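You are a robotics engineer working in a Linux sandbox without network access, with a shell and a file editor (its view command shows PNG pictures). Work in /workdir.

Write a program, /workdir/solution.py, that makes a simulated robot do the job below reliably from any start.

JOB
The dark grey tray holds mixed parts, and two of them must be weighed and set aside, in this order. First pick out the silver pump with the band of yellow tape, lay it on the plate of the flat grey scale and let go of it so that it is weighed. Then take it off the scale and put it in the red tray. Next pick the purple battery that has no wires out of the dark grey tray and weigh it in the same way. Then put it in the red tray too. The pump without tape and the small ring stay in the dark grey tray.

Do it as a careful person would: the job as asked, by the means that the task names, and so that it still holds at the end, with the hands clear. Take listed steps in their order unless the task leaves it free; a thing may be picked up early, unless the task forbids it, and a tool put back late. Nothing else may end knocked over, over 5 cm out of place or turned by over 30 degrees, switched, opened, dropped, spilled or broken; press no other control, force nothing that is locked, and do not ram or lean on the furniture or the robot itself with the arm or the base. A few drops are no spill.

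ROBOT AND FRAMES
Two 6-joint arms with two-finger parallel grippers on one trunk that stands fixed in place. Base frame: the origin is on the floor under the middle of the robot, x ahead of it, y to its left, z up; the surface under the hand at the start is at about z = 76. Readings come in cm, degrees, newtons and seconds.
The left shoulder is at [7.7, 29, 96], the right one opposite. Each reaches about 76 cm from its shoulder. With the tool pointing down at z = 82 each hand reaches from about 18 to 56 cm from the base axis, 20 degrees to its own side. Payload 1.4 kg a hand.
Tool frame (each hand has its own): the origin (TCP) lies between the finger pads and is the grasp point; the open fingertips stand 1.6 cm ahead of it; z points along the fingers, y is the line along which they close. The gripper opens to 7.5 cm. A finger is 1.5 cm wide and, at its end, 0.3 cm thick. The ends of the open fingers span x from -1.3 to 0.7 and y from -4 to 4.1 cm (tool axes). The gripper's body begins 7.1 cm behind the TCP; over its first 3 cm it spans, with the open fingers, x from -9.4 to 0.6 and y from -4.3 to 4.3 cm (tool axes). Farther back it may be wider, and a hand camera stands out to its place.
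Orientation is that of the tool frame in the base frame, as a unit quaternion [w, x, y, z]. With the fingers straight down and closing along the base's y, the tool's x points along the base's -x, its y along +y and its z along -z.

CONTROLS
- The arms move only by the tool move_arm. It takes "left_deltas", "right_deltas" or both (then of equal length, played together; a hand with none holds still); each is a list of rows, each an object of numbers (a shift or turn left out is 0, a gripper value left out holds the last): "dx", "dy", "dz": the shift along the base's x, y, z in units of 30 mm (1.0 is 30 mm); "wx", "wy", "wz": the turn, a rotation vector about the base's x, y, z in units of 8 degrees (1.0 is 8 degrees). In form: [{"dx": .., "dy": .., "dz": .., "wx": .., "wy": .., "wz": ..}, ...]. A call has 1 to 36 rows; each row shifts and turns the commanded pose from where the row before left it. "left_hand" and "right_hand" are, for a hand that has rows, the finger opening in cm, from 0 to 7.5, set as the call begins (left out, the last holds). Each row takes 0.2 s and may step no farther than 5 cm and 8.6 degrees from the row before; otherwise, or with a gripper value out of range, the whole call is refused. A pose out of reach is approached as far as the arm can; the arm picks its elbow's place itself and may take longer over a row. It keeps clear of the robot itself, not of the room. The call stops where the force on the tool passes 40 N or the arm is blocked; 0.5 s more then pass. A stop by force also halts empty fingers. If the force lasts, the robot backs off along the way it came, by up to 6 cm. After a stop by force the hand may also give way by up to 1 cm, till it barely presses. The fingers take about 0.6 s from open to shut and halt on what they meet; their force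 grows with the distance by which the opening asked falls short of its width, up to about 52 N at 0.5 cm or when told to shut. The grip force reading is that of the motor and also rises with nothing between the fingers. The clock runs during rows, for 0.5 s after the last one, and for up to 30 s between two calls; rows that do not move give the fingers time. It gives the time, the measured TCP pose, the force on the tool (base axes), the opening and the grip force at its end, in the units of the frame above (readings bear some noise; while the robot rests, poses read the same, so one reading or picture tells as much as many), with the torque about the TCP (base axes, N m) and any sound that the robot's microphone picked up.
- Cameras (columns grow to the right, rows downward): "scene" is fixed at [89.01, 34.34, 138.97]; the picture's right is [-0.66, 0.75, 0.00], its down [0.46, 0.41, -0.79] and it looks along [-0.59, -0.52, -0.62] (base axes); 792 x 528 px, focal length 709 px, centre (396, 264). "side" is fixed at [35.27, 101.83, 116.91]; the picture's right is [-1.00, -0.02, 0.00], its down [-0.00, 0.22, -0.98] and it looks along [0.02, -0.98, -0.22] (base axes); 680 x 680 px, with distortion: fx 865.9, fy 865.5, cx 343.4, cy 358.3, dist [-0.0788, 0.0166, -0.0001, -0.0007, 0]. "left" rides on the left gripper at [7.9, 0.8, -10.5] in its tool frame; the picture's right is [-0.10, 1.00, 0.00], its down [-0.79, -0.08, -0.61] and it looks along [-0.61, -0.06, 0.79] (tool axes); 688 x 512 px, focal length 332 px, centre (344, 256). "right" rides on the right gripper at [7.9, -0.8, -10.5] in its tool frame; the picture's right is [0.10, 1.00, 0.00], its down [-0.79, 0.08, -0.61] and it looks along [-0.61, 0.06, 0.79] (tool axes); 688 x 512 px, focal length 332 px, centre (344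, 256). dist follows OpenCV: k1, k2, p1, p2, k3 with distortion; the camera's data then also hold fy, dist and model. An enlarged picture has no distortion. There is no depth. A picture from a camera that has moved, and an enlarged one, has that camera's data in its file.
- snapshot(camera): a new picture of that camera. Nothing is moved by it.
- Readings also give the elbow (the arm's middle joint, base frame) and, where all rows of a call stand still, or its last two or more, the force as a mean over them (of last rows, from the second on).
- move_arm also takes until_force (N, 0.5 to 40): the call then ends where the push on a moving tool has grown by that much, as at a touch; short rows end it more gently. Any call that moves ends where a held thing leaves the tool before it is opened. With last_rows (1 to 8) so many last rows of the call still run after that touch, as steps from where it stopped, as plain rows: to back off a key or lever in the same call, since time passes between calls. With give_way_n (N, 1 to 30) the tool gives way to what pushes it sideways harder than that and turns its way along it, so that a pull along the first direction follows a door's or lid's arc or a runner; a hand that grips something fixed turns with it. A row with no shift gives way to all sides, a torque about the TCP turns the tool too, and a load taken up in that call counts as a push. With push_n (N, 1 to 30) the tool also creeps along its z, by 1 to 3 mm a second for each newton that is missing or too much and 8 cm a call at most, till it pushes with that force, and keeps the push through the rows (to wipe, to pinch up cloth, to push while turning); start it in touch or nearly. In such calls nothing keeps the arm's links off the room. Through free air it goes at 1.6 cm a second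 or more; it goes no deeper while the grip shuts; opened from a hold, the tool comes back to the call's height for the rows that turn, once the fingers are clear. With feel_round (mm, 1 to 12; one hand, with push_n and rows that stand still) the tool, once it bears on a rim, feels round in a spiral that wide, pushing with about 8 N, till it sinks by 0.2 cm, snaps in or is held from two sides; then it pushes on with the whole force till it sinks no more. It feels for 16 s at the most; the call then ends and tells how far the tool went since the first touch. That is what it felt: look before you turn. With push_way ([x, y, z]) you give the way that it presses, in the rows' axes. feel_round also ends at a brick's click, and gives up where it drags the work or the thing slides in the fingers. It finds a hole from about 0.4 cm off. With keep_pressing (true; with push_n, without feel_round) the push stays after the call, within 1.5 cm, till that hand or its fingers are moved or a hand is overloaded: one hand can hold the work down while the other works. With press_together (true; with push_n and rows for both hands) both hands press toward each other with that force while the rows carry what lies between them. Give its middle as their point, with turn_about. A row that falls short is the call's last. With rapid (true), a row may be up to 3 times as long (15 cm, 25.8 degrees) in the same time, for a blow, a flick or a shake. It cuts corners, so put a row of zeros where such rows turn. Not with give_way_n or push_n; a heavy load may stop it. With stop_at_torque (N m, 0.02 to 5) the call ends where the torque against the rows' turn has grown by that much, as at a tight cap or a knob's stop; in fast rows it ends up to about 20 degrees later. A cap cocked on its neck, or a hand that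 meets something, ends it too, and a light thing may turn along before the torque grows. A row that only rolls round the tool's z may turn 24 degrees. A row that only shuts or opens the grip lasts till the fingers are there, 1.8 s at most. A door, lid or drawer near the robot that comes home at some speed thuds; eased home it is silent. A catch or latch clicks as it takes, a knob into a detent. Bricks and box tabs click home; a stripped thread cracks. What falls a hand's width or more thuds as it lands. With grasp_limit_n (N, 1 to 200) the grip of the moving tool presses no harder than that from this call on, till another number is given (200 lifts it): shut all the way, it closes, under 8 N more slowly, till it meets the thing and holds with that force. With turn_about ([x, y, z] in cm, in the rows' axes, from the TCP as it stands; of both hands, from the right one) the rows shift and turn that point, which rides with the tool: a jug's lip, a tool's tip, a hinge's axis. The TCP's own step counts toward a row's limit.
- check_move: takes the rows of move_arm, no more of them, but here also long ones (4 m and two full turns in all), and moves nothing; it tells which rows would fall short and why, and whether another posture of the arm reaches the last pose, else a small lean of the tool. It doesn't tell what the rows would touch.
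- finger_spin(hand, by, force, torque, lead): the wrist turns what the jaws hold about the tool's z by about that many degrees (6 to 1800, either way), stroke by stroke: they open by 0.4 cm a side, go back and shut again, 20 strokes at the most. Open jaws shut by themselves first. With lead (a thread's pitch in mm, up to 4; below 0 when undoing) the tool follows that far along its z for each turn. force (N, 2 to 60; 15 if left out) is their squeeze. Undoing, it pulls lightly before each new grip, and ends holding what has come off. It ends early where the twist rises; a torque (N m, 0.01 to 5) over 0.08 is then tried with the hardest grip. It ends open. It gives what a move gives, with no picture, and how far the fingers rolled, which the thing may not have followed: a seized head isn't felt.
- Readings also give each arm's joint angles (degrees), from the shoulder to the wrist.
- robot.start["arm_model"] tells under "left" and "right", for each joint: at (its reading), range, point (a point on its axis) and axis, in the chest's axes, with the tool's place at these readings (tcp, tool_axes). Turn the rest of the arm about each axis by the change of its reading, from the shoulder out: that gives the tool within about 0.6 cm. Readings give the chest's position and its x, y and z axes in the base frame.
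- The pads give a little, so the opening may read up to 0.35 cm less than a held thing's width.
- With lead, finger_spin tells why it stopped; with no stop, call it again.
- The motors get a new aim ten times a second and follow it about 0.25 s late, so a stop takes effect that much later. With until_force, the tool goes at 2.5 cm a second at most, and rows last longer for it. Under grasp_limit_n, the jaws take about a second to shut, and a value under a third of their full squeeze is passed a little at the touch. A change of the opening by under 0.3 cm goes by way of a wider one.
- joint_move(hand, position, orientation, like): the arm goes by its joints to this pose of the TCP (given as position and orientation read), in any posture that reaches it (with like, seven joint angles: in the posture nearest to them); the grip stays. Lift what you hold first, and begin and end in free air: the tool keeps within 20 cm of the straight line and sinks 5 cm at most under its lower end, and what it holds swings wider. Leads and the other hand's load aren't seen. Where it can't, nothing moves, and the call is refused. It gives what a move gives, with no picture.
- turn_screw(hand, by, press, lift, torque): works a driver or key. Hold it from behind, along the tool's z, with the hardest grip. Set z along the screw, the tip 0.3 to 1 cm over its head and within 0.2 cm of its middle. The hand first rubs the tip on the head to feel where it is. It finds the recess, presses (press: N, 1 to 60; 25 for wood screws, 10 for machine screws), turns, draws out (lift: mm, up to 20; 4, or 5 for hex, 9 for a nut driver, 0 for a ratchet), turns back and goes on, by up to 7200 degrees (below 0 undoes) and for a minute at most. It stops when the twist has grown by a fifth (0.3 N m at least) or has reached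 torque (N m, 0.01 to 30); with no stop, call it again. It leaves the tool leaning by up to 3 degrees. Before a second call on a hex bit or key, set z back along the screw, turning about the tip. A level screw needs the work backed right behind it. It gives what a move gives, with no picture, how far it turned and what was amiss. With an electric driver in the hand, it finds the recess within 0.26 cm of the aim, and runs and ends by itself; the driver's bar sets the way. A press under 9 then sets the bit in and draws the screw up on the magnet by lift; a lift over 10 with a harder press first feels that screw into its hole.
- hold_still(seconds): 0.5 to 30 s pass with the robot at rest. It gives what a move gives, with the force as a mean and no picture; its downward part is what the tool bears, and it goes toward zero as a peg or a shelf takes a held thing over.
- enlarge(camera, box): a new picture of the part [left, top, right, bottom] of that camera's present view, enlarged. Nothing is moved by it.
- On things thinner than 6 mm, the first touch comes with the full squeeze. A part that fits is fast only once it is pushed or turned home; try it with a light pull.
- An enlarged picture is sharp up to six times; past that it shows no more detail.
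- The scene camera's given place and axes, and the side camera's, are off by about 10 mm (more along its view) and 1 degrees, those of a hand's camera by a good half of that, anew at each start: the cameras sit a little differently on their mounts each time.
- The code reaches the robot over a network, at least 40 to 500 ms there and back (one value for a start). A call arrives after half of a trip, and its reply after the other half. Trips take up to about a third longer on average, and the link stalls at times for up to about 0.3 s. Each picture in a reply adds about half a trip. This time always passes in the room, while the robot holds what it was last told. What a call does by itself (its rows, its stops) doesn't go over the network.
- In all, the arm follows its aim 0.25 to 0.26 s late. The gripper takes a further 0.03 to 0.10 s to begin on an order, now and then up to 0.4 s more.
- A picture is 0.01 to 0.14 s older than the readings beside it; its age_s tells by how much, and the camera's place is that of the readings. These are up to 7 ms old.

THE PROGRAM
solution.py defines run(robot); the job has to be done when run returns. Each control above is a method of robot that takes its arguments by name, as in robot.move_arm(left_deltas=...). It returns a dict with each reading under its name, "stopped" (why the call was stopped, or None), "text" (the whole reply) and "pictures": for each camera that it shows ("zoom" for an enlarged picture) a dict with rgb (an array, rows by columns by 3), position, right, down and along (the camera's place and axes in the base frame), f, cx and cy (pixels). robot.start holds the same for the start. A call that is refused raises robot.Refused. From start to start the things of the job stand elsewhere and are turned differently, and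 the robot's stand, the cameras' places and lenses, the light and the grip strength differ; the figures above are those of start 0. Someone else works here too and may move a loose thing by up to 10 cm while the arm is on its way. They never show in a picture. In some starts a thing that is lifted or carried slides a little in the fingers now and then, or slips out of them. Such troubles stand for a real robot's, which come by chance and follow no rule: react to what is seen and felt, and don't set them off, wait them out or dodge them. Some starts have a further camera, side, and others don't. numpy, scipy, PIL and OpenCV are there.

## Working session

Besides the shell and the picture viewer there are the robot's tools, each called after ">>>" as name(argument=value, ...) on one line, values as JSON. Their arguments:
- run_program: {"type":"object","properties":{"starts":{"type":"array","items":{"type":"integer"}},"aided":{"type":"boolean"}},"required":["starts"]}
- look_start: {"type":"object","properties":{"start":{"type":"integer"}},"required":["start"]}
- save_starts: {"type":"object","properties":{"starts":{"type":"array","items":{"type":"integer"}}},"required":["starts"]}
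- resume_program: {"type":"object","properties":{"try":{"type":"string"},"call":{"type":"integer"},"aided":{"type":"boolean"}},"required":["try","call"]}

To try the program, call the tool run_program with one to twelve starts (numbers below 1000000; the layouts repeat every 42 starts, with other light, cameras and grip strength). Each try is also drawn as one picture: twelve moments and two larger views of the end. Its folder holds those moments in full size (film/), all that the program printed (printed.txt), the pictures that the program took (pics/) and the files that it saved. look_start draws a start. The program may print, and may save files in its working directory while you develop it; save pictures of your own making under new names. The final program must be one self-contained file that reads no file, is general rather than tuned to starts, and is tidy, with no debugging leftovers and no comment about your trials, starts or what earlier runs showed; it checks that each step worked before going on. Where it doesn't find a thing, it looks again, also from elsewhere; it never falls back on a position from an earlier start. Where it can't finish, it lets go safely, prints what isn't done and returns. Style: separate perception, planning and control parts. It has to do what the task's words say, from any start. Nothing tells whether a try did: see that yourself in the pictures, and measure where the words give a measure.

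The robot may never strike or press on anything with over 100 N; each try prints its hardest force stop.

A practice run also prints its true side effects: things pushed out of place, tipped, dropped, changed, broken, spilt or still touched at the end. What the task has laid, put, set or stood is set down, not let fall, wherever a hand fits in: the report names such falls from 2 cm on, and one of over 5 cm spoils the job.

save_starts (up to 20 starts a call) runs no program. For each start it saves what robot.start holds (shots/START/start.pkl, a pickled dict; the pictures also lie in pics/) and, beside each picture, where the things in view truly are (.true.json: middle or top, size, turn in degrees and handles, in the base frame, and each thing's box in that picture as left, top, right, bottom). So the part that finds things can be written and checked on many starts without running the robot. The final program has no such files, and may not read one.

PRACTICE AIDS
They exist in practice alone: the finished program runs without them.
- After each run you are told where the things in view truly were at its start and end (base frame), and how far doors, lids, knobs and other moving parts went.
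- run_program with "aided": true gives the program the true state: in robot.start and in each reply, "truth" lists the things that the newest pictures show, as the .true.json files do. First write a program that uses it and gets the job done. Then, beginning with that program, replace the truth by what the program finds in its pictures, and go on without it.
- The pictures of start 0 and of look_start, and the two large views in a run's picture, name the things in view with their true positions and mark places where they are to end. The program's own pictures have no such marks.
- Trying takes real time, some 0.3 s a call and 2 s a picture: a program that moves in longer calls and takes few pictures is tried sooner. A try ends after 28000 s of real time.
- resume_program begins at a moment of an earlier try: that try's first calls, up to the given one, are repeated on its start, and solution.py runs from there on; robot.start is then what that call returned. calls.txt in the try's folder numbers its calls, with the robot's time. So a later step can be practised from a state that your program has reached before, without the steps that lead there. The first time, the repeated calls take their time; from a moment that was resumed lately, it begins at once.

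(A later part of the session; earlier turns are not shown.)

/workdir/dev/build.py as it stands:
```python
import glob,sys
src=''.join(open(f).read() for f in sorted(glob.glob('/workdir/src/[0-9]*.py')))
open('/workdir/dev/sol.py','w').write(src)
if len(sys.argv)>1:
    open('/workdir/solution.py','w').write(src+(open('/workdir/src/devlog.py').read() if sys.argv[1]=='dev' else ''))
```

```bash
cd /workdir; sed -n 1330,1779p solution.py; cat src/turntest.py; cat src/droptest.py
```

```text
        """Goes down till something holds the hand back, and eases off. Gives the height over the target."""
        self.nudge(shifted(target, 0.4 * UP))
        free = min(self.read[2, 3] - self.command[2, 3], 1.1)
        for _ in range(9):
            before = self.read[2, 3]
            self.follow([shifted(self.command, -0.3 * UP)])
            height, pressed = self.place[2, 3] - target[2, 3], self.read[2, 3] - self.command[2, 3] - free
            if before - self.read[2, 3] < 0.12 and pressed > 0.4 + ramp(height, 0.4, 0.9):
                self.follow([shifted(self.command, pressed * UP)])
                break
        return height

    def set_fingers(self, opening):
        self.follow([self.command] * 5, opening, grasp_limit_n=GRIP_FORCE)

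    def let_go(self, part):
        """Opens the fingers a little. A part that rocks between them would roll away, so they shut again to calm it."""
        opening = max(self.width, 2 * part.grip_half(self.hold)) + 0.5
        self.set_fingers(opening)
        for _ in range(3):
            pictures = []
            for pause in (0.5, 0.5, 0.9):
                self.robot.hold_still(seconds=pause)
                pictures.append(self.snapshot())
            if self.eye.is_still(pictures, part, self.hold):
                break
            self.set_fingers(0)
            self.set_fingers(opening)

    def underside(self):
        """The height of the lowest point of the part that is held."""
        return apply(self.place @ inv(self.hold), self.load.axis_points())[:, 2].min() - self.load.radius

    def park(self):
        side = np.sign(self.arm.base[1])
        self.travel(shifted(DOWN, [27, 41 * side, 98]), None if self.load else WIDE_OPEN)


class Job:
    """The steps of the job, each with its checks."""

    def __init__(self, robot):
        self.robot, self.scene = robot, Scene()
        self.hands = [Hand(robot, 'left'), Hand(robot, 'right')]
        self.hand = self.hands[1]
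        self.planner, self.misses = Planner(self.hands, self.scene), []
        self.open_steps = [(part, goal) for part in self.scene.parts for goal in (self.scene.scale, self.scene.target)]

    def work(self):
        self.get_ready()
        home = self.note_bystander()
        while self.open_steps:
            self.deliver(*self.open_steps[0])
            self.open_steps, self.misses = self.open_steps[1:], []
        for part in self.scene.parts[:-1]:
            self.open_steps = [(part, self.scene.target)]
            if not self.rests_on(part, self.scene.target):
                self.deliver(part, self.scene.target)
            self.open_steps = []
        if home:
            self.restore_bystander(*home)

    def use(self, hand):
        """Only one hand at a time is over the work."""
        if hand is not self.hand:
            self.hand.park()
            self.hand = hand

    # ---- looking ----

    def get_ready(self):
        """Moves both hands aside, calibrates their cameras and finds the trays and the scale."""
        for hand in self.hands:
            hand.park()
            pictures = [hand.first_picture, hand.snapshot()]
            hand.eye.calibrate(pictures)
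            for picture in pictures:
                self.discover(hand.eye, hand.eye.past_gripper(picture, WIDE_OPEN))
        for fixture in reversed(self.scene.fixtures):
            self.find(fixture)

    def discover(self, eye, picture):
        """Looks in a picture for the fixtures that haven't been seen yet."""
        for fixture in self.scene.fixtures:
            if fixture.place is None:
                eye.detect(picture, fixture)

    def look_at(self, point, distance, side=0, way=-UP):
        """A picture of a point on the bench, or None if no hand can take one."""
        hand, tool = self.planner.view(np.r_[point[:2], BENCH_Z + 1], distance, side, way, self.hand)
        if hand is None:
            return None
        self.use(hand)
        with suppress(Shortfall):
            hand.travel(tool, None if hand.load else WIDE_OPEN)
        return hand.look()

    def inspect(self, fixture, side=0):
        """A picture with the fixture in its middle, or None if the fixture isn't about where it was."""
        for _ in range(3):
            before = fixture.place[:3, 3]
            picture = self.look_at(before, fixture.viewing_distance, side)
            if picture is None or not self.hand.eye.detect(picture, fixture, strict=True):
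                return None
            if norm(fixture.place[:3, 3] - before) < 4:
                return picture
        return None

    def find(self, fixture, side=0):
        """Looks for a fixture where it was last seen, and then all over the bench; gives a near picture."""
        points = SURVEY_POINTS * 2
        if fixture.place is not None:
            for swing in SIDES:
                if picture := self.inspect(fixture, side + swing):
                    return picture
            points = [*(fixture.place[:2, 3] + grid([-7, 7], [-8, 8])), *points]
        for k, point in enumerate(points):
            picture = self.look_at(point, 37, side if k < len(SURVEY_POINTS) else side + 40)
            if picture and self.hand.eye.detect(picture, fixture) and (picture := self.inspect(fixture, side)):
                return picture
        raise Stuck(f'the {fixture.name} was not found')

    def look_over(self, holder, point, side):
        """A near picture of a fixture, or of a point on the bench."""
        if holder is not Bench:
            return self.find(holder, side)
        picture = self.look_at(point, Tray.viewing_distance, side)
        for fixture in self.scene.fixtures if picture else []:
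            self.hand.eye.track(picture, fixture)
        return picture

    def locate(self, part):
        """Looks for a part where it should be, then from other sides and round about; gives a near picture."""
        holder = part.holder or self.scene.source
        expected = (part if part.holder else holder).place[:2, 3]
        looks = [(holder, expected, side) for side in SIDES]
        looks += [(Bench, expected + offset, 0) for offset in grid([-8, 8], [-9, 9])]
        looks += [(fixture, fixture.place[:2, 3], 0) for fixture in self.scene.fixtures]
        looks += [(Bench, point, 0) for point in SURVEY_POINTS]
        followed = []
        while looks:
            holder, point, side = looks.pop(0)
            picture = self.look_over(holder, point, side)
            sightings = self.hand.eye.detect_part(picture, part, self.scene.fixtures + [Bench]) if picture else []
            for each in sightings:
                if each.holder is holder and (holder is not Bench or norm(each.point - point) < 6):
                    part.holder, part.local = each.holder, each.local
                    return picture
            leads = [each for each in sightings if all(norm(each.point - old) > 3 for old in followed)]
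            if leads:
                lead = min(leads, key=lambda each: norm(each.point - expected))
                followed.append(lead.point)
                looks[:0] = [(lead.holder, lead.point, side) for side in SIDES]
        raise Stuck(f'the {part.name} was not found')

    def rests_on(self, part, goal):
        """Whether the part is seen to lie still on the goal for a while, with the hands off it."""
        for _ in range(4):
            self.locate(part)
            if part.holder is not goal or not goal.bears(part):
                return False
            before = part.place[:3, 3]
            self.robot.hold_still(seconds=SETTLING_TIME)
            seen = self.hand.eye.track_part(self.hand.look(), part, self.scene.fixtures)
            if seen and norm(part.place[:3, 3] - before) < 0.3:
                return True
        return False

    # ---- picking ----

    def deliver(self, part, goal):
        """Takes a part from wherever it lies and lays it on the goal, till it is seen to rest there.

        A part that has been laid there is left alone. One that has fallen there gets two tries at being laid anew.
        """
        for _ in range(ATTEMPTS):
            try:
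                self.recover()
                if self.hand.load:
                    self.lay(part, goal)
                elif part.holder is not goal or not goal.bears(part) or len(self.misses) == 1:
                    self.lay(part, self.pick(part, goal))
                if self.rests_on(part, goal):
                    return
            except Setback as setback:
                print(f'Trying anew with the {part.name}: {setback}')
        raise Stuck(f'the {part.name} could not be brought to the {goal.name}')

    def pick(self, part, goal):
        """Lifts the part. Gives where to take it: to the goal, or first to the scale if no grasp goes all the way."""
        picture = self.locate(part)
        clutter = self.hand.eye.clutter(picture, part)
        for goal, lean in ((goal, EASY_LEAN), (self.scene.scale, EASY_LEAN), (self.scene.scale, part.most_lean)):
            if grasp := self.planner.grasp(part, goal, lean, clutter, self.misses):
                break
        else:
            raise Setback('no grasp is within reach')
        self.grip(part, grasp)
        hand = self.hand
        gripped, escape = hand.place, self.planner.escape(hand, clutter)
        hand.lift_off()
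        hand.nudge(shifted(gripped, escape + 1.4 * UP), 0.4)
        self.lift()
        return goal

    def grip(self, part, grasp):
        self.misses.append(part.place @ grasp.approach)
        self.use(grasp.hand)
        hand = self.hand
        self.approach(part, grasp)
        hand.sink(part.place @ grasp.approach, 0.08)
        hand.ease()
        hand.set_fingers(0)
        if abs(hand.width - 2 * part.grip_half(grasp.hold)) > 0.5:
            hand.set_fingers(grasp.opening)
            raise Setback('the fingers missed it')
        hand.load, hand.hold, self.misses = part, grasp.hold, []

    def approach(self, part, grasp):
        """Brings the open fingers down to just over the part, looking at it anew at every stage."""
        hand, holder = self.hand, part.holder
        rim = 2 * part.radius if isinstance(holder, Scale) else Tray.height - holder.floor
        nearest = min(self.scene.fixtures, key=lambda each: norm(each.place[:3, 3] - part.place[:3, 3]))
        anchor = nearest if holder is Bench else holder

        def target(height=None):
            tool = part.place @ grasp.approach
            return shifted(tool, (height or hand.place[2, 3] - tool[2, 3]) * lift_way(tool))

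        def look(from_above=None):
            picture, on_anchor = hand.look(), inv(anchor.place) @ part.place
            anchored, is_low = hand.eye.track(picture, anchor), from_above is not None
            part.local = inv(holder.place) @ anchor.place @ on_anchor
            if not hand.eye.track_part(picture, part, self.scene.fixtures, anchored, may_be_hidden=is_low):
                raise Setback('it is not where it was')
            if is_low and apart(part.place, from_above)[0] > 1.5:
                raise Setback('it is moving away')
            return part.place

        hand.travel(target(rim + 3.5), grasp.opening)
        first_seen = look()
        for height, tolerance in ((rim + 0.8, 0.3), (1.8 * part.radius + 0.3, 0.16), (0.7, 0.12)):
            if height > 1:
                hand.nudge(target(height))
            else:
                hand.sink(target(height), 0.15)
            look(first_seen)
            for _ in range(3):
                along, across = np.abs((inv(hand.place) @ target())[:2, 3])
                if across > tolerance or along > 3 * tolerance:
                    hand.nudge(target())
                    look(first_seen)

    def lift(self):
        """Raises the held part till all of it is above the trays' rims."""
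        hand = self.hand
        hand.rise(CARRY_LEVEL + hand.place[2, 3] - hand.underside())
        self.check_load()
        hand.rise(CARRY_LEVEL + hand.place[2, 3] - hand.underside())

    def check_load(self, holder=Bench):
        """Makes sure that the part is still held, and sees how it sits in the fingers. It may be down in a holder."""
        hand = self.hand
        if hand.width < EMPTY_WIDTH:
            raise Setback('it slipped out')
        hand.hold = hand.eye.held_part(hand.snapshot(), hand.load, hand.hold, holder)

    # ---- laying ----

    def carry(self, part, goal):
        """Takes the held part over a free spot of the goal. Gives that spot, in the goal's frame."""
        hand = self.hand
        for _ in range(4):
            spot, planned = self.planner.laying(hand, part, goal), hand.hold
            if spot is None:
                self.put_back()
                raise Setback(f'the {goal.name} is out of reach')
            above = shifted(goal.place @ spot @ hand.hold, (CARRY_LEVEL - BENCH_Z - goal.floor) * UP)
            hand.travel(above, level=above[2, 3])
            self.check_load()
            picture = hand.look()
            if not hand.eye.track(picture, goal):
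                self.find(goal)
            elif apart(hand.hold, planned)[1] < MOST_SLIDE and not any(
                    self.has_moved(picture, other) for other in self.scene.parts
                    if other is not part and other.holder is goal):
                return spot
        raise Setback(f'the {goal.name} is not as it was')

    def has_moved(self, picture, part):
        """Whether the picture shows a part at another place in its holder; if so, that place is noted."""
        for each in self.hand.eye.detect_part(picture, part, [part.holder, Bench])[:1]:
            if each.holder is part.holder and norm(each.point - part.place[:2, 3]) > 0.8:
                part.local = each.local
                return True
        return False

    def lay(self, part, goal):
        hand, spot = self.hand, self.carry(part, goal)
        planned = hand.hold

        def target(height):
            return shifted(goal.place @ spot @ hand.hold, height * UP)

        for stage, height in enumerate((4.6, 2.0) if isinstance(goal, Tray) else (2.0,)):
            hand.nudge(target(height))
            self.check_load(goal if stage else Bench)
            if apart(hand.hold, planned)[1] > MOST_SLIDE:
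                raise Setback('it has slid in the fingers')
            if not hand.eye.track(hand.look(), goal) and stage == 0:
                raise Setback(f'the {goal.name} is not where it was')
        if hand.touch_down(target(0)) > 1.2:
            raise Setback('it met something on the way down')
        self.release(goal)

    def put_back(self):
        """Lays the held part down where it was taken from."""
        hand, part = self.hand, self.hand.load
        tool = part.place @ hand.hold
        above = shifted(tool, (CARRY_LEVEL - BENCH_Z - part.holder.floor) * UP)
        hand.travel(above, level=above[2, 3])
        hand.nudge(shifted(tool, 2 * UP))
        hand.touch_down(tool)
        self.release(part.holder)

    def release(self, holder):
        """Lets go, opens the fingers as far as there is room, and leaves upward."""
        hand, part = self.hand, self.hand.load
        self.unload(holder)
        hand.let_go(part)
        opening = self.planner.widest_opening(hand, part)
        if opening > hand.width + 0.35:
            hand.set_fingers(opening)
        hand.rise(TRAVEL_LEVEL)

    def unload(self, holder):
        """Notes that the part that was held now lies under the hand."""
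        hand, part = self.hand, self.hand.load
        part.holder, hand.load = holder, None
        part.local = levelled(inv(holder.place) @ hand.place @ inv(hand.hold), holder.floor + part.radius)

    # ---- the pump that is to stay as it is ----

    def see_bystander(self):
        """Finds the bare pump in the dark tray, and gives the picture."""
        scene = self.scene
        for side in SIDES:
            picture = self.find(scene.source, side)
            if self.hand.eye.sweep(picture, scene.bystander, scene.source, scene.parts):
                return picture
        raise Setback('it was not found')

    def note_bystander(self):
        """The bare pump's place in its tray and its roll, before anything is touched; or None."""
        self.locate(self.scene.parts[0])
        with suppress(Setback):
            pump = self.scene.bystander
            self.see_bystander()
            return pump.local, pump.flat * round(self.measure_roll(pump) / pump.flat)
        return None

    def restore_bystander(self, home, home_roll):
        """A jolt sets the bare pump rolling. If that has happened, it is turned back to how it lay."""
        pump = self.scene.bystander
        with suppress(Setback):
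            self.see_bystander()
            distance, heading = apart(pump.local, home)
            if distance < 0.35 and heading < 15:
                return
        for _ in range(ATTEMPTS + int(180 / pump.flat)):
            try:
                self.recover()
                if self.hand.load:
                    self.put_back()
                picture = self.see_bystander()
                clutter, (distance, heading) = self.hand.eye.clutter(picture, pump), apart(pump.local, home)
                angle = (home_roll - self.measure_roll(pump) + 180) % 360 - 180
                if np.hypot(angle, heading) < 20 and distance < 4:
                    return
                self.turn_back(pump, home, angle, clutter)
            except Setback as setback:
                print(f'Trying anew with the {pump.name}: {setback}')
        raise Stuck(f'the {pump.name} could not be turned back to how it lay')

    def measure_roll(self, pump):
        """How far a pump has rolled about its axis, from close looks from both sides."""
        scores = []
        for side in (1, -1):
            way = unit(pump.place[:3, :3] @ [0.5, 0.35 * side, -1])
            picture = self.look_at(pump.place[:3, 3], Tray.viewing_distance, 30 * side, way)
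            if picture and self.hand.eye.track(picture, pump.holder):
                close = self.hand.enlarge(self.hand.eye.box_round(picture, pump))
                scores.append(self.hand.eye.roll_scores(close, pump))
        if not scores:
            raise Setback('it could not be seen closely')
        return ROLLS[sum(scores).argmax()]

    def turn_back(self, pump, home, angle, clutter):
        """Turns a pump about its axis by the angle or by some of it, without taking it out of its tray."""
        tray = pump.holder
        grasp, spot = self.planner.regrasp(pump, home, angle, clutter, self.misses)
        if grasp is None:
            raise Stuck(f'the {pump.name} has rolled, and no hand can turn it back')
        self.grip(pump, grasp)
        hand = self.hand
        hand.lift_off()
        hand.nudge(shifted(hand.place, 0.6 * UP))
        for height in (1.1, 0.9):
            hand.nudge(shifted(tray.place @ spot @ hand.hold, height * UP))
            hand.eye.track(hand.look(), tray)
        self.check_load(tray)
        hand.touch_down(tray.place @ spot @ hand.hold)
        self.release(tray)

    # ---- after a setback, and at the end ----

    def recover(self):
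        """Brings the hand into free air, and notes where a part that slipped out has gone."""
        hand = self.hand
        if hand.load:
            hand.set_fingers(0)
            if hand.width < EMPTY_WIDTH:
                self.unload(Bench)
        if hand.load:
            self.lift()
        else:
            hand.rise(TRAVEL_LEVEL)

    def finish(self):
        """Sets down whatever is still held, takes the hand clear and tells what isn't done."""
        for _ in range(3):
            try:
                self.recover()
                if self.hand.load:
                    self.put_back()
                self.hand.park()
                break
            except (Setback, self.robot.Refused) as reason:
                print(f'Trouble on the way out: {reason}')
        for part, goal in self.open_steps:
            print(f'Not done: bringing the {part.name} to the {goal.name}.')


def run(robot):
    job = Job(robot)
    try:
        job.work()
    except Exception as reason:  # whatever stops the job, the hands must still let go safely
        print(f'Stopping: {reason}')
    job.finish()


# ---- development: turns the bare pump away and back, to test the turning ----
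def _work(self):
    self.get_ready()
    home, roll = self.note_bystander()
    sc = self.scene
    for part in sc.parts:
        self.deliver(part, sc.target)
    self.open_steps = []
    way = 1 if int(self.robot.start['left_position'][0] * 100) % 2 else -1
    for k, target in enumerate((90 * way, 0)):
        _log('PUSHED target', target)
        try:
            self.restore_bystander(shifted(home, [0.5 * (1 - 2 * k), 0, 0]), roll + target)
        except Stuck as reason:
            print('Stuck', reason)
Job.work = _work


# ---- development: lets a part go at an awkward place, to test the recovery ----
_DROPS = {  # red tray x at the start -> [(part, goal, frame, x, y, yaw)]
    55.9: [('taped pump', 'scale', 'source', 1.0, -7.1, 0), ('bare battery', 'red tray', 'target', 0, 6.6, 0)],
    39.2: [('taped pump', 'scale', 'source', 2.5, -7.1, 0), ('bare battery', 'scale', 'source', 3.0, -7.0, 0)],
    53.4: [('taped pump', 'red tray', 'scale', 0, -9.9, 0), ('bare battery', 'scale', 'source', 0, -4.6, 0)],
    49.5: [('taped pump', 'scale', 'source', 0, -4.1, 0), ('bare battery', 'red tray', 'scale', -2, -9.3, 0)],
    48.7: [('taped pump', 'scale', 'source', 1, -6.5, 60), ('bare battery', 'scale', 'scale', -13, 0, 30)],
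    37.7: [('taped pump', 'red tray', 'target', 0, 7.1, 0), ('bare battery', 'red tray', 'target', 0, 4.6, 0)],
}
_carry = Job.carry
def _drop(self, part, goal):
    key = [t['centre'][0] for t in self.robot.start['truth'] if t['name'] == 'reject tray'][0]
    for d in _DROPS.get(key, []):
        if d[:2] == (part.name, goal.name):
            _DROPS[key].remove(d); hand = self.hand; best = []
            for yaw in (0, 180):
                for sign in ((1, -1) if d[2] == 'target' else (1,)):
                    for roll in (0, -15, 15):
                        T = getattr(self.scene, d[2]).place @ flat_pose(d[3], sign * d[4], (4.6 if d[2] != 'scale' else 3) + part.radius, d[5] + yaw) @ spin(0, roll) @ hand.hold
                        best.append((hand.strain(T[None])[0] + abs(roll) / 30 + 0.01 * apart(T, hand.place)[1], T))
            c, T = min(best, key=lambda b: b[0]); _log('DROP', d, c)
            if np.isfinite(c):
                hand.travel(shifted(T, 2 * UP), level=T[2, 3] + 2)
                hand.eye.track(hand.look(), getattr(self.scene, d[2]))
                hand.nudge(T); hand.nudge(T); hand.set_fingers(hand.width + 1)
                hand.nudge(shifted(T, 3 * UP))
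                raise Setback('test drop')
    return _carry(self, part, goal)
Job.carry = _drop
```

```bash
cd /workdir/dev; python3 build.py dev; cat ../src/turntest.py >> ../solution.py; cat ../src/devlog.py | head -120
```

```text
# ---- development log ----
import pickle as _pk, time as _tm, traceback as _tb
_L = open('log.txt', 'w')
_S = dict(t=0, truth={}, n=0, shots=[], calls=[], moves=[], last=None)
np.set_printoptions(precision=2, suppress=True, linewidth=220)
def _log(*a):
    print('%6.1f' % _S['t'], *a, file=_L, flush=True)
def _yaw(T): return np.degrees(np.arctan2(T[1, 0], T[0, 0]))
def _p(T): return '(%.2f %.2f %.2f y%.1f p%.1f)' % (*T[:3, 3], _yaw(T), np.degrees(np.arcsin(np.clip(T[2, 0], -1, 1))))
_N = {'dark grey tray': 'pump tray', 'red tray': 'reject tray', 'scale': 'bench scale', 'taped pump': 'yellow-taped pump', 'bare battery': 'bare battery cell', 'bare pump': 'bare pump'}
def _true(o):
    t = _S['truth'].get(_N.get(o.name))
    if o is Bench: return Bench.place
    if not t: return None
    if isinstance(o, Part): return flat_pose(*t['centre'], t['yaw']) @ flat_pose(-1.29 if o.nozzle else 0, 0, 0, 0)
    return flat_pose(*t['centre'][:2], BENCH_Z, t['yaw'] + 90)
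def _cmp(o, holder=None, local=None):
    T = _true(o)
    if T is None: return ''
    if isinstance(o, Part):
        H = _true(holder)
        if H is None: return ''
        if H[:3, 0] @ holder.place[:3, 0] < 0: H = H @ spin(2, 180)
        return 'TRUE ' + _p(inv(H) @ T)
    return 'TRUE ' + _p(T)
class _R:
    def __init__(s, r): s.r = r; s.start = r.start; s.Refused = r.Refused; s._t(r.start)
    def _t(s, rep):
        _S['t'] = rep.get('t', _S['t']); _S['last'] = rep
        for t in rep.get('truth') or []: _S['truth'][t['name']] = t
    def __getattr__(s, n):
        def f(**k):
            rep = getattr(s.r, n)(**k); _S['n'] += 1; s._t(rep)
            odd = [l for l in rep.get('text', '').split('\n') if not l.startswith(('t:', 'left_', 'right_', 'chest', 'left joints', 'right joints', 'truth')) and n != 'snapshot' and len(l) < 400]
            if odd: _log('#%d' % _S['n'], n, 'TEXT', odd)
            return rep
        return f
def _wrap(cls, name, after):
    o = getattr(cls, name)
    def f(self, *a, **k):
        t0 = _tm.process_time(); pre = _state(self, a) if cls is Eye else None; _F.clear() if cls is Eye else None
        r = o(self, *a, **k)
        after(self, a, r, _tm.process_time() - t0)
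        if pre: _S['calls'].append((name, pre, _state(self, a), _S['n'], dict(_S['truth'])))
        return r
    setattr(cls, name, f)
def _obj(o):
    if isinstance(o, Picture): return ('pic', o.k, np.packbits(o.hidden))
    if isinstance(o, Part): return ('part', o.name, _obj(o.holder), None if o.local is None else o.local.copy())
    if isinstance(o, (Tray, Scale)) or o is Bench: return ('fix', o.name, o.place)
    if isinstance(o, list): return [_obj(x) for x in o]
    return o
def _state(e, a): return dict(eye={k: _obj(v) for k, v in e.__dict__.items()}, args=[_obj(x) for x in a])
_pi = Picture.__init__
def _pinit(self, shot):
    _pi(self, shot); self.k = len(_S['shots'])
    _S['shots'].append({**shot, 'rgb': cv2.imencode('.png', shot['rgb'])[1]})
Picture.__init__ = _pinit
_F = []
_fit = fit
def fit(*a, **k):
    r = _fit(*a, **k); _F.append('%.0f/%.0f/%.0f' % (100 * r.support, 100 * r.tint, 100 * r.shown)); return r
_wrap(Eye, 'calibrate', lambda s, a, r, t: _log('calibrate', r, _F, difference(s.mount, s.reported_mount)))
for _n in ('track', 'detect'):
    _wrap(Eye, _n, lambda s, a, r, t, _n=_n: _log(' ', _n, 'pic%d' % a[0].k, a[1].name, r, ' '.join(_F), *((_p(a[1].place), _cmp(a[1]), 'err', s.error) if r else ()), '%.1fs' % t))
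_wrap(Eye, 'track_part', lambda s, a, r, t: _log('  track_part', 'pic%d' % a[0].k, r, ' '.join(_F), _p(a[1].local), _cmp(a[1], a[1].holder)))
_wrap(Eye, 'detect_part', lambda s, a, r, t: _log('  detect_part', 'pic%d' % a[0].k, a[1].name, ' '.join(_F), *[(x[0].name, _p(x[1]), _cmp(a[1], x[0])) for x in r], '%.1fs' % t))
_wrap(Eye, 'held_part', lambda s, a, r, t: _log('  held_part', 'pic%d' % a[0].k, ' '.join(_F), 'KEPT' if r is a[2] else _p(a[2] @ inv(r))))
_wrap(Eye, 'sweep', lambda s, a, r, t: _log('  sweep', 'pic%d' % a[0].k, r, ' '.join(_F), r and (_p(a[1].local), _cmp(a[1], a[2]))))
_wrap(Eye, 'roll_scores', lambda s, a, r, t: _log('  roll_scores', 'pic%d' % a[0].k, ' '.join(_F), ROLLS[r.argmax()], '%.2f' % r.max(), 'TRUE', _S['truth'].get('bare pump', {}).get('tilt')))
_wrap(Job, 'measure_roll', lambda s, a, r, t: _log('ROLL', r, 'TRUE', _S['truth'].get('bare pump', {}).get('tilt')))
def _still(s, a, r, t):
    region = a[0][0].cover(inv(a[2] @ s.mount), a[1].lumps(), 8)
    _log('STILL', 'pic%d' % a[0][0].k, a[1].name, r, '%.3f' % np.corrcoef([p.smooth[region].ravel() for p in a[0]]).min())
_wrap(Eye, 'is_still', _still)
_wrap(Eye, 'clutter', lambda s, a, r, t: _log('  clutter', len(r)))
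def _ori(T):
    R = T[:3, :3] @ DOWN[:3, :3]; y, r, p = Rotation.from_matrix(R).as_euler('ZXY', degrees=True); return '[%.2f %.2f %.2f yaw%.1f roll%.1f pitch%.1f]' % (*T[:3, 3], y, r, -p)
_wrap(Planner, 'grasp', lambda s, a, r, t: _log('PLAN grasp', a[0].name, '->', a[1].name, r and (r.hand.name, _ori(r.approach), 'open %.2f' % r.opening, r.hand.arm.joints(a[0].place @ r.approach)), '%.1fs' % t))
_wrap(Planner, 'regrasp', lambda s, a, r, t: _log('PLAN regrasp', a[2], r[0] and (r[0].hand.name, _ori(r[0].approach), _ori(r[1] @ r[0].hold), _p(r[1])), '%.1fs' % t))
_wrap(Planner, 'laying', lambda s, a, r, t: _log('PLAN laying', a[2].name, None if r is None else (_p(r), _ori(a[2].place @ r @ a[0].hold), a[0].arm.joints(a[2].place @ r @ a[0].hold)), '%.1fs' % t))
_wrap(Hand, 'follow', lambda s, a, r, t: _log('#%d' % _S['n'], s.name[0], len(a[0]), _ori(s.place), 'lag', difference(s.read, s.command), 'w%.2f' % s.width, 'g%.0f' % _S['last'][s.name + '_gripper_force'], 'F', np.round(_S['last'][s.name + '_wrist_force'])))
_wrap(Hand, 'follow', lambda s, a, r, t: _S['moves'].append((s.name, _S['n'], s.arm.joints(np.array(a[0])), s.arm.joints(s.read), s.load and s.load.name)))
def _enter(cls, name):
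    o = getattr(cls, name)
    def f(self, *a, **k):
        _log('>', name, *[x.name if hasattr(x, 'name') else _ori(x) if getattr(x, 'shape', 0) == (4, 4) else x for x in a if not isinstance(x, Picture)])
        return o(self, *a, **k)
    setattr(cls, name, f)
_wrap(Planner, 'escape', lambda s, a, r, t: _log('PLAN escape', r))
for _n in ('deliver', 'pick', 'lay', 'locate', 'find', 'look_at', 'put_back', 'rests_on'): _enter(Job, _n)
for _n in ('touch_down', 'nudge', 'park', 'sink', 'lift_off'): _enter(Hand, _n)
def _watch(s, a, r, t):
    if 'truth' in s.robot.start:
        s.robot.snapshot(camera=s.name)
        _log('   WATCH', r, *[(n[:6], _S['truth'][n]['centre'], _S['truth'][n]['yaw'], _S['truth'][n].get('tilt')) for n in ('yellow-taped pump', 'bare battery cell', 'bare pump') if n in _S['truth']])
for _n in ('set_fingers', 'rise', 'touch_down', 'lift_off'): _wrap(Hand, _n, _watch)
_si = Setback.__init__
def _sinit(s, *a): _si(s, *a); _log('SETBACK', *a)
Setback.__init__ = _sinit
_run = run
def run(robot):
    try:
        _run(_R(robot))
    except Exception:
        _log(_tb.format_exc()); raise
    finally:
        _log('END'); _pk.dump(dict(shots=_S['shots'], calls=_S['calls']), open('log.pkl', 'wb')); _pk.dump(_S['moves'], open('moves.pkl', 'wb'))
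```

>>> run_program(starts=[2023,4005,4011,4018], aided=true)

```text
start 2023: the program ran to its end; ended at 716 s after 612 calls; force stops 0; side effects: none; picture: runs/044_start2023/film.png
truly, at the start (base frame, cm): yellow-taped pump middle [28.6, 35.0, 77.5], turned 41.0 degrees; bench scale pan top [45.8, 31.7, 77.8], turned -45.0 degrees; reject tray middle [41.6, 2.2, 78.0], turned -178.0 degrees; bare battery cell middle [30.8, 40.5, 77.0], turned -44.0 degrees; bare pump middle [24.6, 38.2, 77.5], turned 45.0 degrees; pump tray middle [26.9, 36.8, 78.0], turned -45.0 degrees; spare bottle collar middle [27.9, 43.6, 77.1], turned -45.0 degrees; charger power switch middle [26.6, 54.9, 80.5], turned to 0.0 degrees (shut 0.0, open 90.0); bench scale middle [44.5, 30.4, 76.9], turned -45.0 degrees; bench scale tare button middle [42.4, 20.4, 77.9], slid to -0.0 (shut 0.0, open 0.2); charger contact slide middle [25.0, 65.5, 81.4], slid to 1.6 (shut 0.0, open 1.6); black cell lead middle [48.5, 49.4, 76.3]; red cell lead middle [46.9, 52.9, 76.4]; laid-out set's battery cell middle [51.9, 46.9, 76.7], turned 135.0 degrees; black motor lead middle [47.4, 55.7, 76.9]; laid-out set's switch panel middle [44.9, 59.0, 76.4], turned 45.0 degrees
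truly, at the end (base frame, cm): yellow-taped pump middle [41.1, 3.3, 77.5], turned 62.0 degrees; bench scale pan top [45.8, 31.7, 77.8], turned -45.0 degrees; reject tray middle [41.6, 2.2, 78.0], turned -178.0 degrees; bare battery cell middle [44.2, 1.1, 77.0], turned -103.0 degrees; spare bottle collar middle [28.0, 43.6, 77.1], turned -45.0 degrees; pump tray middle [26.9, 36.8, 78.0], turned -45.0 degrees; bare pump middle [26.2, 35.8, 77.5], turned 46.0 degrees; charger power switch middle [26.6, 54.9, 80.5], turned to 0.0 degrees (shut 0.0, open 90.0); bench scale middle [44.5, 30.4, 76.9], turned -45.0 degrees; charger contact slide middle [25.0, 65.5, 81.4], slid to 1.6 (shut 0.0, open 1.6); red cell lead middle [46.9, 52.9, 76.4]; black cell lead middle [48.5, 49.4, 76.3]; black motor lead middle [47.4, 55.7, 76.9]; bench scale tare button middle [42.4, 20.4, 77.9], slid to -0.0 (shut 0.0, open 0.2); laid-out set's switch panel middle [44.9, 59.0, 76.4], turned 45.0 degrees; laid-out set's battery cell middle [51.9, 46.9, 76.7], turned 135.0 degrees
truly, parts that move: charger power switch turns from 0 (shut) to 90 (open) degrees: 0 at the start, 0 to 0 on the way, 0 at the end; bench scale tare button slides from 0 (shut) to 2 (open) mm: -0 at the start, -0 to -0 on the way, -0 at the end; charger contact slide slides from 0 (shut) to 16 (open) mm: 16 at the start, 16 to 16 on the way, 16 at the end
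Trying anew with the bare battery: stopped in row 8 (left hand): the held thing left the tool; the commanded pose is now the measured one

start 4005: the program ran to its end; ended at 733 s after 635 calls; force stops 0; side effects: none; picture: runs/044_start4005/film.png
truly, at the start (base frame, cm): yellow-taped pump middle [45.0, 9.5, 77.5], turned -4.0 degrees; bench scale pan top [54.8, -5.0, 77.8], turned -90.0 degrees; reject tray middle [44.0, -24.5, 78.0], turned -43.0 degrees; bare battery cell middle [50.4, 11.9, 77.0], turned -89.0 degrees; bare pump middle [44.4, 14.6, 77.5], turned 0.0 degrees; bench scale tare button middle [44.4, -10.5, 77.9], slid to -0.0 (shut 0.0, open 0.2); pump tray middle [45.0, 12.0, 78.0], turned -90.0 degrees; spare bottle collar middle [50.6, 16.1, 77.1], turned -90.0 degrees; bench scale middle [53.0, -5.0, 76.9], turned -90.0 degrees; charger power switch middle [57.6, 25.0, 80.5], turned to 0.0 degrees (shut 0.0, open 90.0); charger contact slide middle [64.0, 33.6, 81.4], slid to 1.6 (shut 0.0, open 1.6)
truly, at the end (base frame, cm): yellow-taped pump middle [43.8, -23.1, 77.5], turned 47.0 degrees; bench scale pan top [54.8, -5.0, 77.8], turned -90.0 degrees; reject tray middle [44.0, -24.5, 78.0], turned -43.0 degrees; bare battery cell middle [44.0, -27.9, 77.0], turned -134.0 degrees; tester vent valve middle [57.6, 46.3, 80.9], turned to 0.0 degrees (shut 0.0, open 90.0); tester run button middle [57.6, 51.7, 80.2], slid to -0.0 (shut 0.0, open 0.3); bare pump middle [43.9, 13.2, 77.5], turned 0.0 degrees; charger power switch middle [57.6, 25.0, 80.5], turned to 0.0 degrees (shut 0.0, open 90.0); pump tray middle [45.0, 12.0, 78.0], turned -90.0 degrees; spare bottle collar middle [50.6, 16.1, 77.1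], turned -90.0 degrees; charger contact slide middle [64.0, 33.6, 81.4], slid to 1.6 (shut 0.0, open 1.6); bench scale tare button middle [44.4, -10.5, 77.9], slid to -0.0 (shut 0.0, open 0.2)
truly, parts that move: bench scale tare button slides from 0 (shut) to 2 (open) mm: -0 at the start, -0 to -0 on the way, -0 at the end; charger power switch turns from 0 (shut) to 90 (open) degrees: 0 at the start, 0 to 0 on the way, 0 at the end; charger contact slide slides from 0 (shut) to 16 (open) mm: 16 at the start, 16 to 16 on the way, 16 at the end; tester vent valve turns from 0 (shut) to 90 (open) degrees: 0 at the start, 0 to 0 on the way, 0 at the end; tester run button slides from 0 (shut) to 3 (open) mm: -0 at the start, -0 to -0 on the way, -0 at the end

start 4011: the program ran to its end; ended at 495 s after 473 calls; force stops 0; side effects: none; picture: runs/044_start4011/film.png
truly, at the start (base frame, cm): yellow-taped pump middle [50.0, 9.5, 77.5], turned -4.0 degrees; bench scale pan top [59.8, -5.0, 77.8], turned -90.0 degrees; reject tray middle [59.9, -31.1, 78.0], turned 46.0 degrees; bare battery cell middle [55.4, 11.9, 77.0], turned -89.0 degrees; bench scale tare button middle [49.4, -10.5, 77.9], slid to -0.0 (shut 0.0, open 0.2); tester vent valve middle [62.6, 46.3, 80.9], turned to 0.0 degrees (shut 0.0, open 90.0); tester run button middle [62.6, 51.7, 80.2], slid to -0.0 (shut 0.0, open 0.3); pump tray middle [50.0, 12.0, 78.0], turned -90.0 degrees; bench scale middle [58.0, -5.0, 76.9], turned -90.0 degrees; bare pump middle [49.4, 14.6, 77.5], turned 0.0 degrees; charger power switch middle [62.6, 25.0, 80.5], turned to 0.0 degrees (shut 0.0, open 90.0)
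truly, at the end (base frame, cm): yellow-taped pump middle [59.5, -32.4, 77.5], turned -46.0 degrees; bench scale pan top [59.8, -5.0, 77.8], turned -90.0 degrees; reject tray middle [59.9, -31.1, 78.0], turned 46.0 degrees; bare battery cell middle [61.6, -29.9, 77.0], turned 136.0 degrees; tester vent valve middle [62.6, 46.3, 80.9], turned to 0.0 degrees (shut 0.0, open 90.0); bare pump middle [49.5, 13.1, 77.5], turned -1.0 degrees; tester run button middle [62.6, 51.7, 80.2], slid to -0.0 (shut 0.0, open 0.3); pump tray middle [50.0, 12.0, 78.0], turned -90.0 degrees; charger power switch middle [62.6, 25.0, 80.5], turned to 0.0 degrees (shut 0.0, open 90.0); bench scale tare button middle [49.4, -10.5, 77.9], slid to -0.0 (shut 0.0, open 0.2); spare bottle collar middle [55.6, 16.1, 77.1], turned -90.0 degrees
truly, parts that move: bench scale tare button slides from 0 (shut) to 2 (open) mm: -0 at the start, -0 to -0 on the way, -0 at the end; tester vent valve turns from 0 (shut) to 90 (open) degrees: 0 at the start, 0 to 0 on the way, 0 at the end; tester run button slides from 0 (shut) to 3 (open) mm: -0 at the start, -0 to -0 on the way, -0 at the end; charger power switch turns from 0 (shut) to 90 (open) degrees: 0 at the start, 0 to 0 on the way, 0 at the end; counter zero button slides from 0 (shut) to 3 (open) mm: -0 at the start, -0 to -0 on the way, -0 at the end; red stop button slides from 0 (shut) to 3 (open) mm: -0 at the start, -0 to -0 on the way, -0 at the end; green start button slides from 0 (shut) to 3 (open) mm: -0 at the start, -0 to -0 on the way, -0 at the end; charger contact slide slides from 0 (shut) to 16 (open) mm: 16 at the start, 16 to 16 on the way, 16 at the end

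start 4018: the program ran to its end; ended at 562 s after 519 calls; force stops 0; side effects: none; picture: runs/044_start4018/film.png
truly, at the start (base frame, cm): yellow-taped pump middle [45.0, 9.5, 77.5], turned -4.0 degrees; bench scale pan top [54.8, -5.0, 77.8], turned -90.0 degrees; reject tray middle [46.9, -25.0, 78.0], turned 132.0 degrees; bare battery cell middle [50.4, 11.9, 77.0], turned -89.0 degrees; bench scale tare button middle [44.4, -10.5, 77.9], slid to -0.0 (shut 0.0, open 0.2); bench scale middle [53.0, -5.0, 76.9], turned -90.0 degrees; tester vent valve middle [57.6, 46.3, 80.9], turned to 0.0 degrees (shut 0.0, open 90.0); tester run button middle [57.6, 51.7, 80.2], slid to -0.0 (shut 0.0, open 0.3); pump tray middle [45.0, 12.0, 78.0], turned -90.0 degrees; bare pump middle [44.4, 14.6, 77.5], turned 0.0 degrees; charger power switch middle [57.6, 25.0, 80.5], turned to 0.0 degrees (shut 0.0, open 90.0); charger contact slide middle [64.0, 33.6, 81.4], slid to 1.6 (shut 0.0, open 1.6); spare bottle collar middle [50.6, 16.1, 77.1], turned -90.0 degrees; tester clamp slide middle [65.2, 61.4, 81.9], slid to 2.0 (shut 0.0, open 2.0)
truly, at the end (base frame, cm): yellow-taped pump middle [46.5, -23.8, 77.5], turned 43.0 degrees; bench scale pan top [54.8, -5.0, 77.8], turned -90.0 degrees; reject tray middle [46.9, -25.0, 78.0], turned 132.0 degrees; bare battery cell middle [49.9, -25.1, 77.0], turned -137.0 degrees; tester vent valve middle [57.6, 46.3, 80.9], turned to 0.0 degrees (shut 0.0, open 90.0); tester run button middle [57.6, 51.7, 80.2], slid to -0.0 (shut 0.0, open 0.3); bare pump middle [44.0, 13.2, 77.5], turned 0.0 degrees; charger power switch middle [57.6, 25.0, 80.5], turned to 0.0 degrees (shut 0.0, open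 90.0); pump tray middle [45.0, 12.0, 78.0], turned -90.0 degrees; spare bottle collar middle [50.6, 16.1, 77.1], turned -90.0 degrees; bench scale tare button middle [44.4, -10.5, 77.9], slid to -0.0 (shut 0.0, open 0.2); charger contact slide middle [64.0, 33.6, 81.4], slid to 1.6 (shut 0.0, open 1.6)
truly, parts that move: bench scale tare button slides from 0 (shut) to 2 (open) mm: -0 at the start, -0 to -0 on the way, -0 at the end; tester vent valve turns from 0 (shut) to 90 (open) degrees: 0 at the start, 0 to 0 on the way, 0 at the end; tester run button slides from 0 (shut) to 3 (open) mm: -0 at the start, -0 to -0 on the way, -0 at the end; charger power switch turns from 0 (shut) to 90 (open) degrees: 0 at the start, 0 to 0 on the way, 0 at the end; charger contact slide slides from 0 (shut) to 16 (open) mm: 16 at the start, 16 to 16 on the way, 16 at the end; tester clamp slide slides from 0 (shut) to 20 (open) mm: 20 at the start, 20 to 20 on the way, 20 at the end; red stop button slides from 0 (shut) to 3 (open) mm: -0 at the start, -0 to -0 on the way, -0 at the end; green start button slides from 0 (shut) to 3 (open) mm: -0 at the start, -0 to -0 on the way, -0 at the end
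```

```bash
cd /workdir/dev; python3 build.py final; cd ..; cmp solution.py src_v10/solution_043.py && echo "final build restored"; for s in 2023 4005 4011 4018; do echo == $s; grep -E "PUSHED|ROLL|STILL|SETBACK|PLAN regrasp" runs/044_start$s/log.txt | cut -c1-200; done
```

```text
final build restored
== 2023
  32.6 SETBACK the arm fell short
  32.6 ROLL 3.0 TRUE 0
  95.9 STILL pic25 taped pump False 0.815
 105.9 STILL pic28 taped pump True 0.996
 163.5 SETBACK stopped in row 8 (left hand): the held thing left the tool; the commanded pose is now the measured one
 239.0 STILL pic57 bare battery True 0.999
 253.7 PUSHED target 90
 266.7 SETBACK the arm fell short
 266.7 ROLL -3.0 TRUE 0
 266.7 PLAN regrasp 93.0 ('left', '[0.21 -0.21 1.17 yaw-0.0 roll10.0 pitch-10.0]', '[-1.36 -0.26 2.66 yaw-0.2 roll13.0 pitch-10.0]', '(-1.57 0.01 1.49 y-0.2 p-0.0)') 0.9s
 318.6 STILL pic75 bare pump True 0.999
 335.4 ROLL 60.0 TRUE 60
 335.4 PLAN regrasp 30.0 ('left', '[1.02 0.32 1.20 yaw0.0 roll-15.0 pitch-10.0]', '[-0.54 2.23 2.69 yaw-0.2 roll15.0 pitch-10.0]', '(-1.56 2.56 1.49 y-0.2 p-0.0)') 1.0s
 390.5 STILL pic90 bare pump True 0.999
 406.3 SETBACK the arm fell short
 406.3 ROLL 90.0 TRUE 90
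 406.3 PUSHED target 0
 417.8 SETBACK the arm fell short
 417.8 ROLL 90.0 TRUE 90
 417.8 PLAN regrasp -90.0 ('left', '[0.20 -0.19 1.10 yaw-0.0 roll10.0 pitch-10.0]', '[-2.37 -0.18 2.59 yaw-0.2 roll10.0 pitch-10.0]', '(-2.57 0.01 1.49 y-0.2 p-0.0)') 0.9s
 474.9 STILL pic112 bare pump True 0.998
 490.7 SETBACK the arm fell short
 490.7 ROLL 90.0 TRUE 90
 490.7 PLAN regrasp -90.0 ('left', '[1.04 -0.47 1.29 yaw-0.0 roll20.0 pitch-10.0]', '[-1.53 0.24 2.84 yaw-0.2 roll-10.0 pitch-10.0]', '(-2.57 0.01 1.49 y-0.2 p-0.0)') 1.0s
 545.5 STILL pic127 bare pump True 0.997
 562.1 SETBACK the arm fell short
 562.1 ROLL 60.0 TRUE 60
 562.1 PLAN regrasp -60.0 ('left', '[1.04 -0.37 1.32 yaw-0.0 roll20.0 pitch-10.0]', '[-1.53 0.24 2.84 yaw-0.2 roll-10.0 pitch-10.0]', '(-2.57 0.01 1.49 y-0.2 p-0.0)') 1.0s
 616.7 STILL pic142 bare pump False 0.804
 626.8 STILL pic145 bare pump True 0.983
 642.9 SETBACK the arm fell short
 642.9 ROLL 30.0 TRUE 30
 642.9 PLAN regrasp -30.0 ('left', '[1.04 -0.47 1.29 yaw-0.0 roll20.0 pitch-10.0]', '[-1.53 0.24 2.84 yaw-0.2 roll-10.0 pitch-10.0]', '(-2.57 0.01 1.49 y-0.2 p-0.0)') 1.1s
 697.0 STILL pic160 bare pump True 0.996
 713.0 SETBACK the arm fell short
 713.0 ROLL 0.0 TRUE 0
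== 4005
  32.8 ROLL 0.0 TRUE 0
 105.6 STILL pic26 taped pump True 0.997
 195.2 STILL pic44 bare battery True 0.993
 208.7 PUSHED target 90
 224.6 ROLL 0.0 TRUE 0
 224.6 PLAN regrasp 90.0 ('left', '[-0.08 -0.08 0.91 yaw0.0 roll5.0 pitch5.0]', '[-1.62 -0.07 2.40 yaw-0.4 roll5.0 pitch4.9]', '(-1.54 0.01 1.50 y-0.4 p-0.1)') 1.1s
 276.9 STILL pic62 bare pump True 0.995
 293.4 ROLL 3.0 TRUE 0
 293.4 PLAN regrasp 87.0 ('left', '[0.00 0.43 1.18 yaw-0.0 roll-20.0 pitch-0.0]', '[-1.54 -0.14 2.74 yaw-0.4 roll7.0 pitch-0.1]', '(-1.54 0.01 1.50 y-0.4 p-0.1)') 1.0s
 348.2 STILL pic77 bare pump True 0.997
 364.5 ROLL 30.0 TRUE 30
 364.5 PLAN regrasp 60.0 ('left', '[-0.11 0.45 1.22 yaw0.0 roll-20.0 pitch5.0]', '[-1.65 -0.21 2.78 yaw-0.4 roll10.0 pitch4.9]', '(-1.54 0.01 1.50 y-0.4 p-0.1)') 1.1s
 421.2 STILL pic93 bare pump True 0.995
 437.5 ROLL 63.0 TRUE 60
 437.5 PLAN regrasp 27.0 ('left', '[0.00 0.43 1.18 yaw-0.0 roll-20.0 pitch-0.0]', '[-1.52 2.42 2.74 yaw-0.4 roll7.0 pitch-0.1]', '(-1.52 2.57 1.50 y-0.4 p-0.1)') 0.9s
 488.8 STILL pic108 bare pump True 0.997
 505.6 ROLL 90.0 TRUE 90
 505.6 PUSHED target 0
 517.9 ROLL 90.0 TRUE 90
 517.9 PLAN regrasp -90.0 ('left', '[-0.36 -0.46 1.28 yaw-0.0 roll20.0 pitch15.0]', '[-2.90 0.26 2.83 yaw-0.4 roll-10.0 pitch14.9]', '(-2.54 0.02 1.50 y-0.4 p-0.1)') 1.1s
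 571.9 STILL pic129 bare pump True 0.996
 587.8 ROLL 60.0 TRUE 60
 587.8 PLAN regrasp -60.0 ('left', '[-0.36 -0.46 1.28 yaw-0.0 roll20.0 pitch15.0]', '[-2.90 0.26 2.83 yaw-0.4 roll-10.0 pitch14.9]', '(-2.54 0.02 1.50 y-0.4 p-0.1)') 1.1s
 643.7 STILL pic145 bare pump True 0.995
 660.1 ROLL 30.0 TRUE 30
 660.1 PLAN regrasp -30.0 ('left', '[-0.36 -0.46 1.28 yaw-0.0 roll20.0 pitch15.0]', '[-2.89 1.53 2.83 yaw-0.4 roll-10.0 pitch14.9]', '(-2.53 1.30 1.50 y-0.4 p-0.1)') 1.0s
 713.0 STILL pic160 bare pump True 0.996
 729.0 ROLL 0.0 TRUE 0
== 4011
  34.2 ROLL 0.0 TRUE 0
  96.9 STILL pic28 taped pump False 0.943
 104.8 STILL pic31 taped pump True 0.998
 194.5 STILL pic51 bare battery True 1.000
 206.8 PUSHED target 90
 221.5 ROLL 3.0 TRUE 0
 221.5 PLAN regrasp 87.0 ('left', '[-0.24 0.02 1.39 yaw0.0 roll-5.0 pitch10.0]', '[-1.78 -0.50 2.78 yaw-0.6 roll22.0 pitch9.9]', '(-1.53 0.02 1.50 y-0.6 p-0.1)') 0.9s
 271.1 STILL pic71 bare pump True 0.996
 286.7 ROLL 30.0 TRUE 30
 286.7 PLAN regrasp 60.0 ('left', '[-0.24 0.46 1.26 yaw-0.0 roll-20.0 pitch10.0]', '[-1.77 -0.21 2.81 yaw-0.6 roll10.0 pitch9.9]', '(-1.53 0.02 1.50 y-0.6 p-0.1)') 1.0s
 334.1 STILL pic87 bare pump True 0.999
 348.5 ROLL 75.0 TRUE 74
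 348.5 PUSHED target 0
 359.0 ROLL 75.0 TRUE 74
 359.0 PLAN regrasp -75.0 ('left', '[-0.54 -0.63 1.35 yaw-0.0 roll25.0 pitch20.0]', '[-3.07 0.54 2.90 yaw-0.6 roll-20.0 pitch19.9]', '(-2.53 0.03 1.50 y-0.6 p-0.1)') 0.6s
 409.6 STILL pic109 bare pump True 0.992
 424.2 ROLL 30.0 TRUE 30
 424.2 PLAN regrasp -30.0 ('left', '[-0.50 -0.47 1.28 yaw0.0 roll20.0 pitch20.0]', '[-3.01 1.54 2.84 yaw-0.6 roll-10.0 pitch19.9]', '(-2.52 1.30 1.50 y-0.6 p-0.1)') 1.0s
 476.1 STILL pic125 bare pump True 0.985
 491.0 ROLL -3.0 TRUE 0
== 4018
  30.8 ROLL 3.0 TRUE 0
  92.4 STILL pic25 taped pump True 0.996
 184.6 STILL pic46 bare battery True 0.998
 197.5 PUSHED target 90
 212.4 ROLL 3.0 TRUE 0
 212.4 PLAN regrasp 87.0 ('left', '[-0.24 0.03 1.39 yaw0.0 roll-5.0 pitch10.0]', '[-1.79 -0.50 2.78 yaw-0.7 roll22.0 pitch9.9]', '(-1.54 0.02 1.50 y-0.6 p-0.1)') 0.8s
 260.7 STILL pic64 bare pump True 0.998
 276.1 ROLL 27.0 TRUE 30
 276.1 PLAN regrasp 63.0 ('left', '[-0.11 0.45 1.22 yaw0.0 roll-20.0 pitch5.0]', '[-1.66 -0.27 2.77 yaw-0.6 roll13.0 pitch4.9]', '(-1.54 0.02 1.50 y-0.6 p-0.1)') 0.9s
 326.8 STILL pic80 bare pump True 0.999
 342.2 ROLL 105.0 TRUE 104
 342.2 PUSHED target 0
 353.4 ROLL 102.0 TRUE 104
 353.4 PLAN regrasp -102.0 ('left', '[-0.52 -0.39 1.37 yaw0.0 roll20.0 pitch20.0]', '[-3.05 0.56 2.81 yaw-0.6 roll-22.0 pitch19.9]', '(-2.54 0.03 1.50 y-0.6 p-0.1)') 0.7s
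 403.1 STILL pic101 bare pump True 0.986
 418.4 ROLL 60.0 TRUE 60
 418.4 PLAN regrasp -60.0 ('left', '[-0.50 -0.47 1.28 yaw0.0 roll20.0 pitch20.0]', '[-3.03 0.27 2.84 yaw-0.6 roll-10.0 pitch19.9]', '(-2.54 0.03 1.50 y-0.6 p-0.1)') 1.0s
 470.1 STILL pic117 bare pump True 0.996
 485.7 ROLL 30.0 TRUE 30
 485.7 PLAN regrasp -30.0 ('left', '[-0.50 -0.47 1.28 yaw0.0 roll20.0 pitch20.0]', '[-3.02 1.54 2.84 yaw-0.6 roll-10.0 pitch19.9]', '(-2.53 1.30 1.50 y-0.6 p-0.1)') 1.0s
 542.6 STILL pic135 bare pump True 0.994
 558.2 ROLL 3.0 TRUE 0
```

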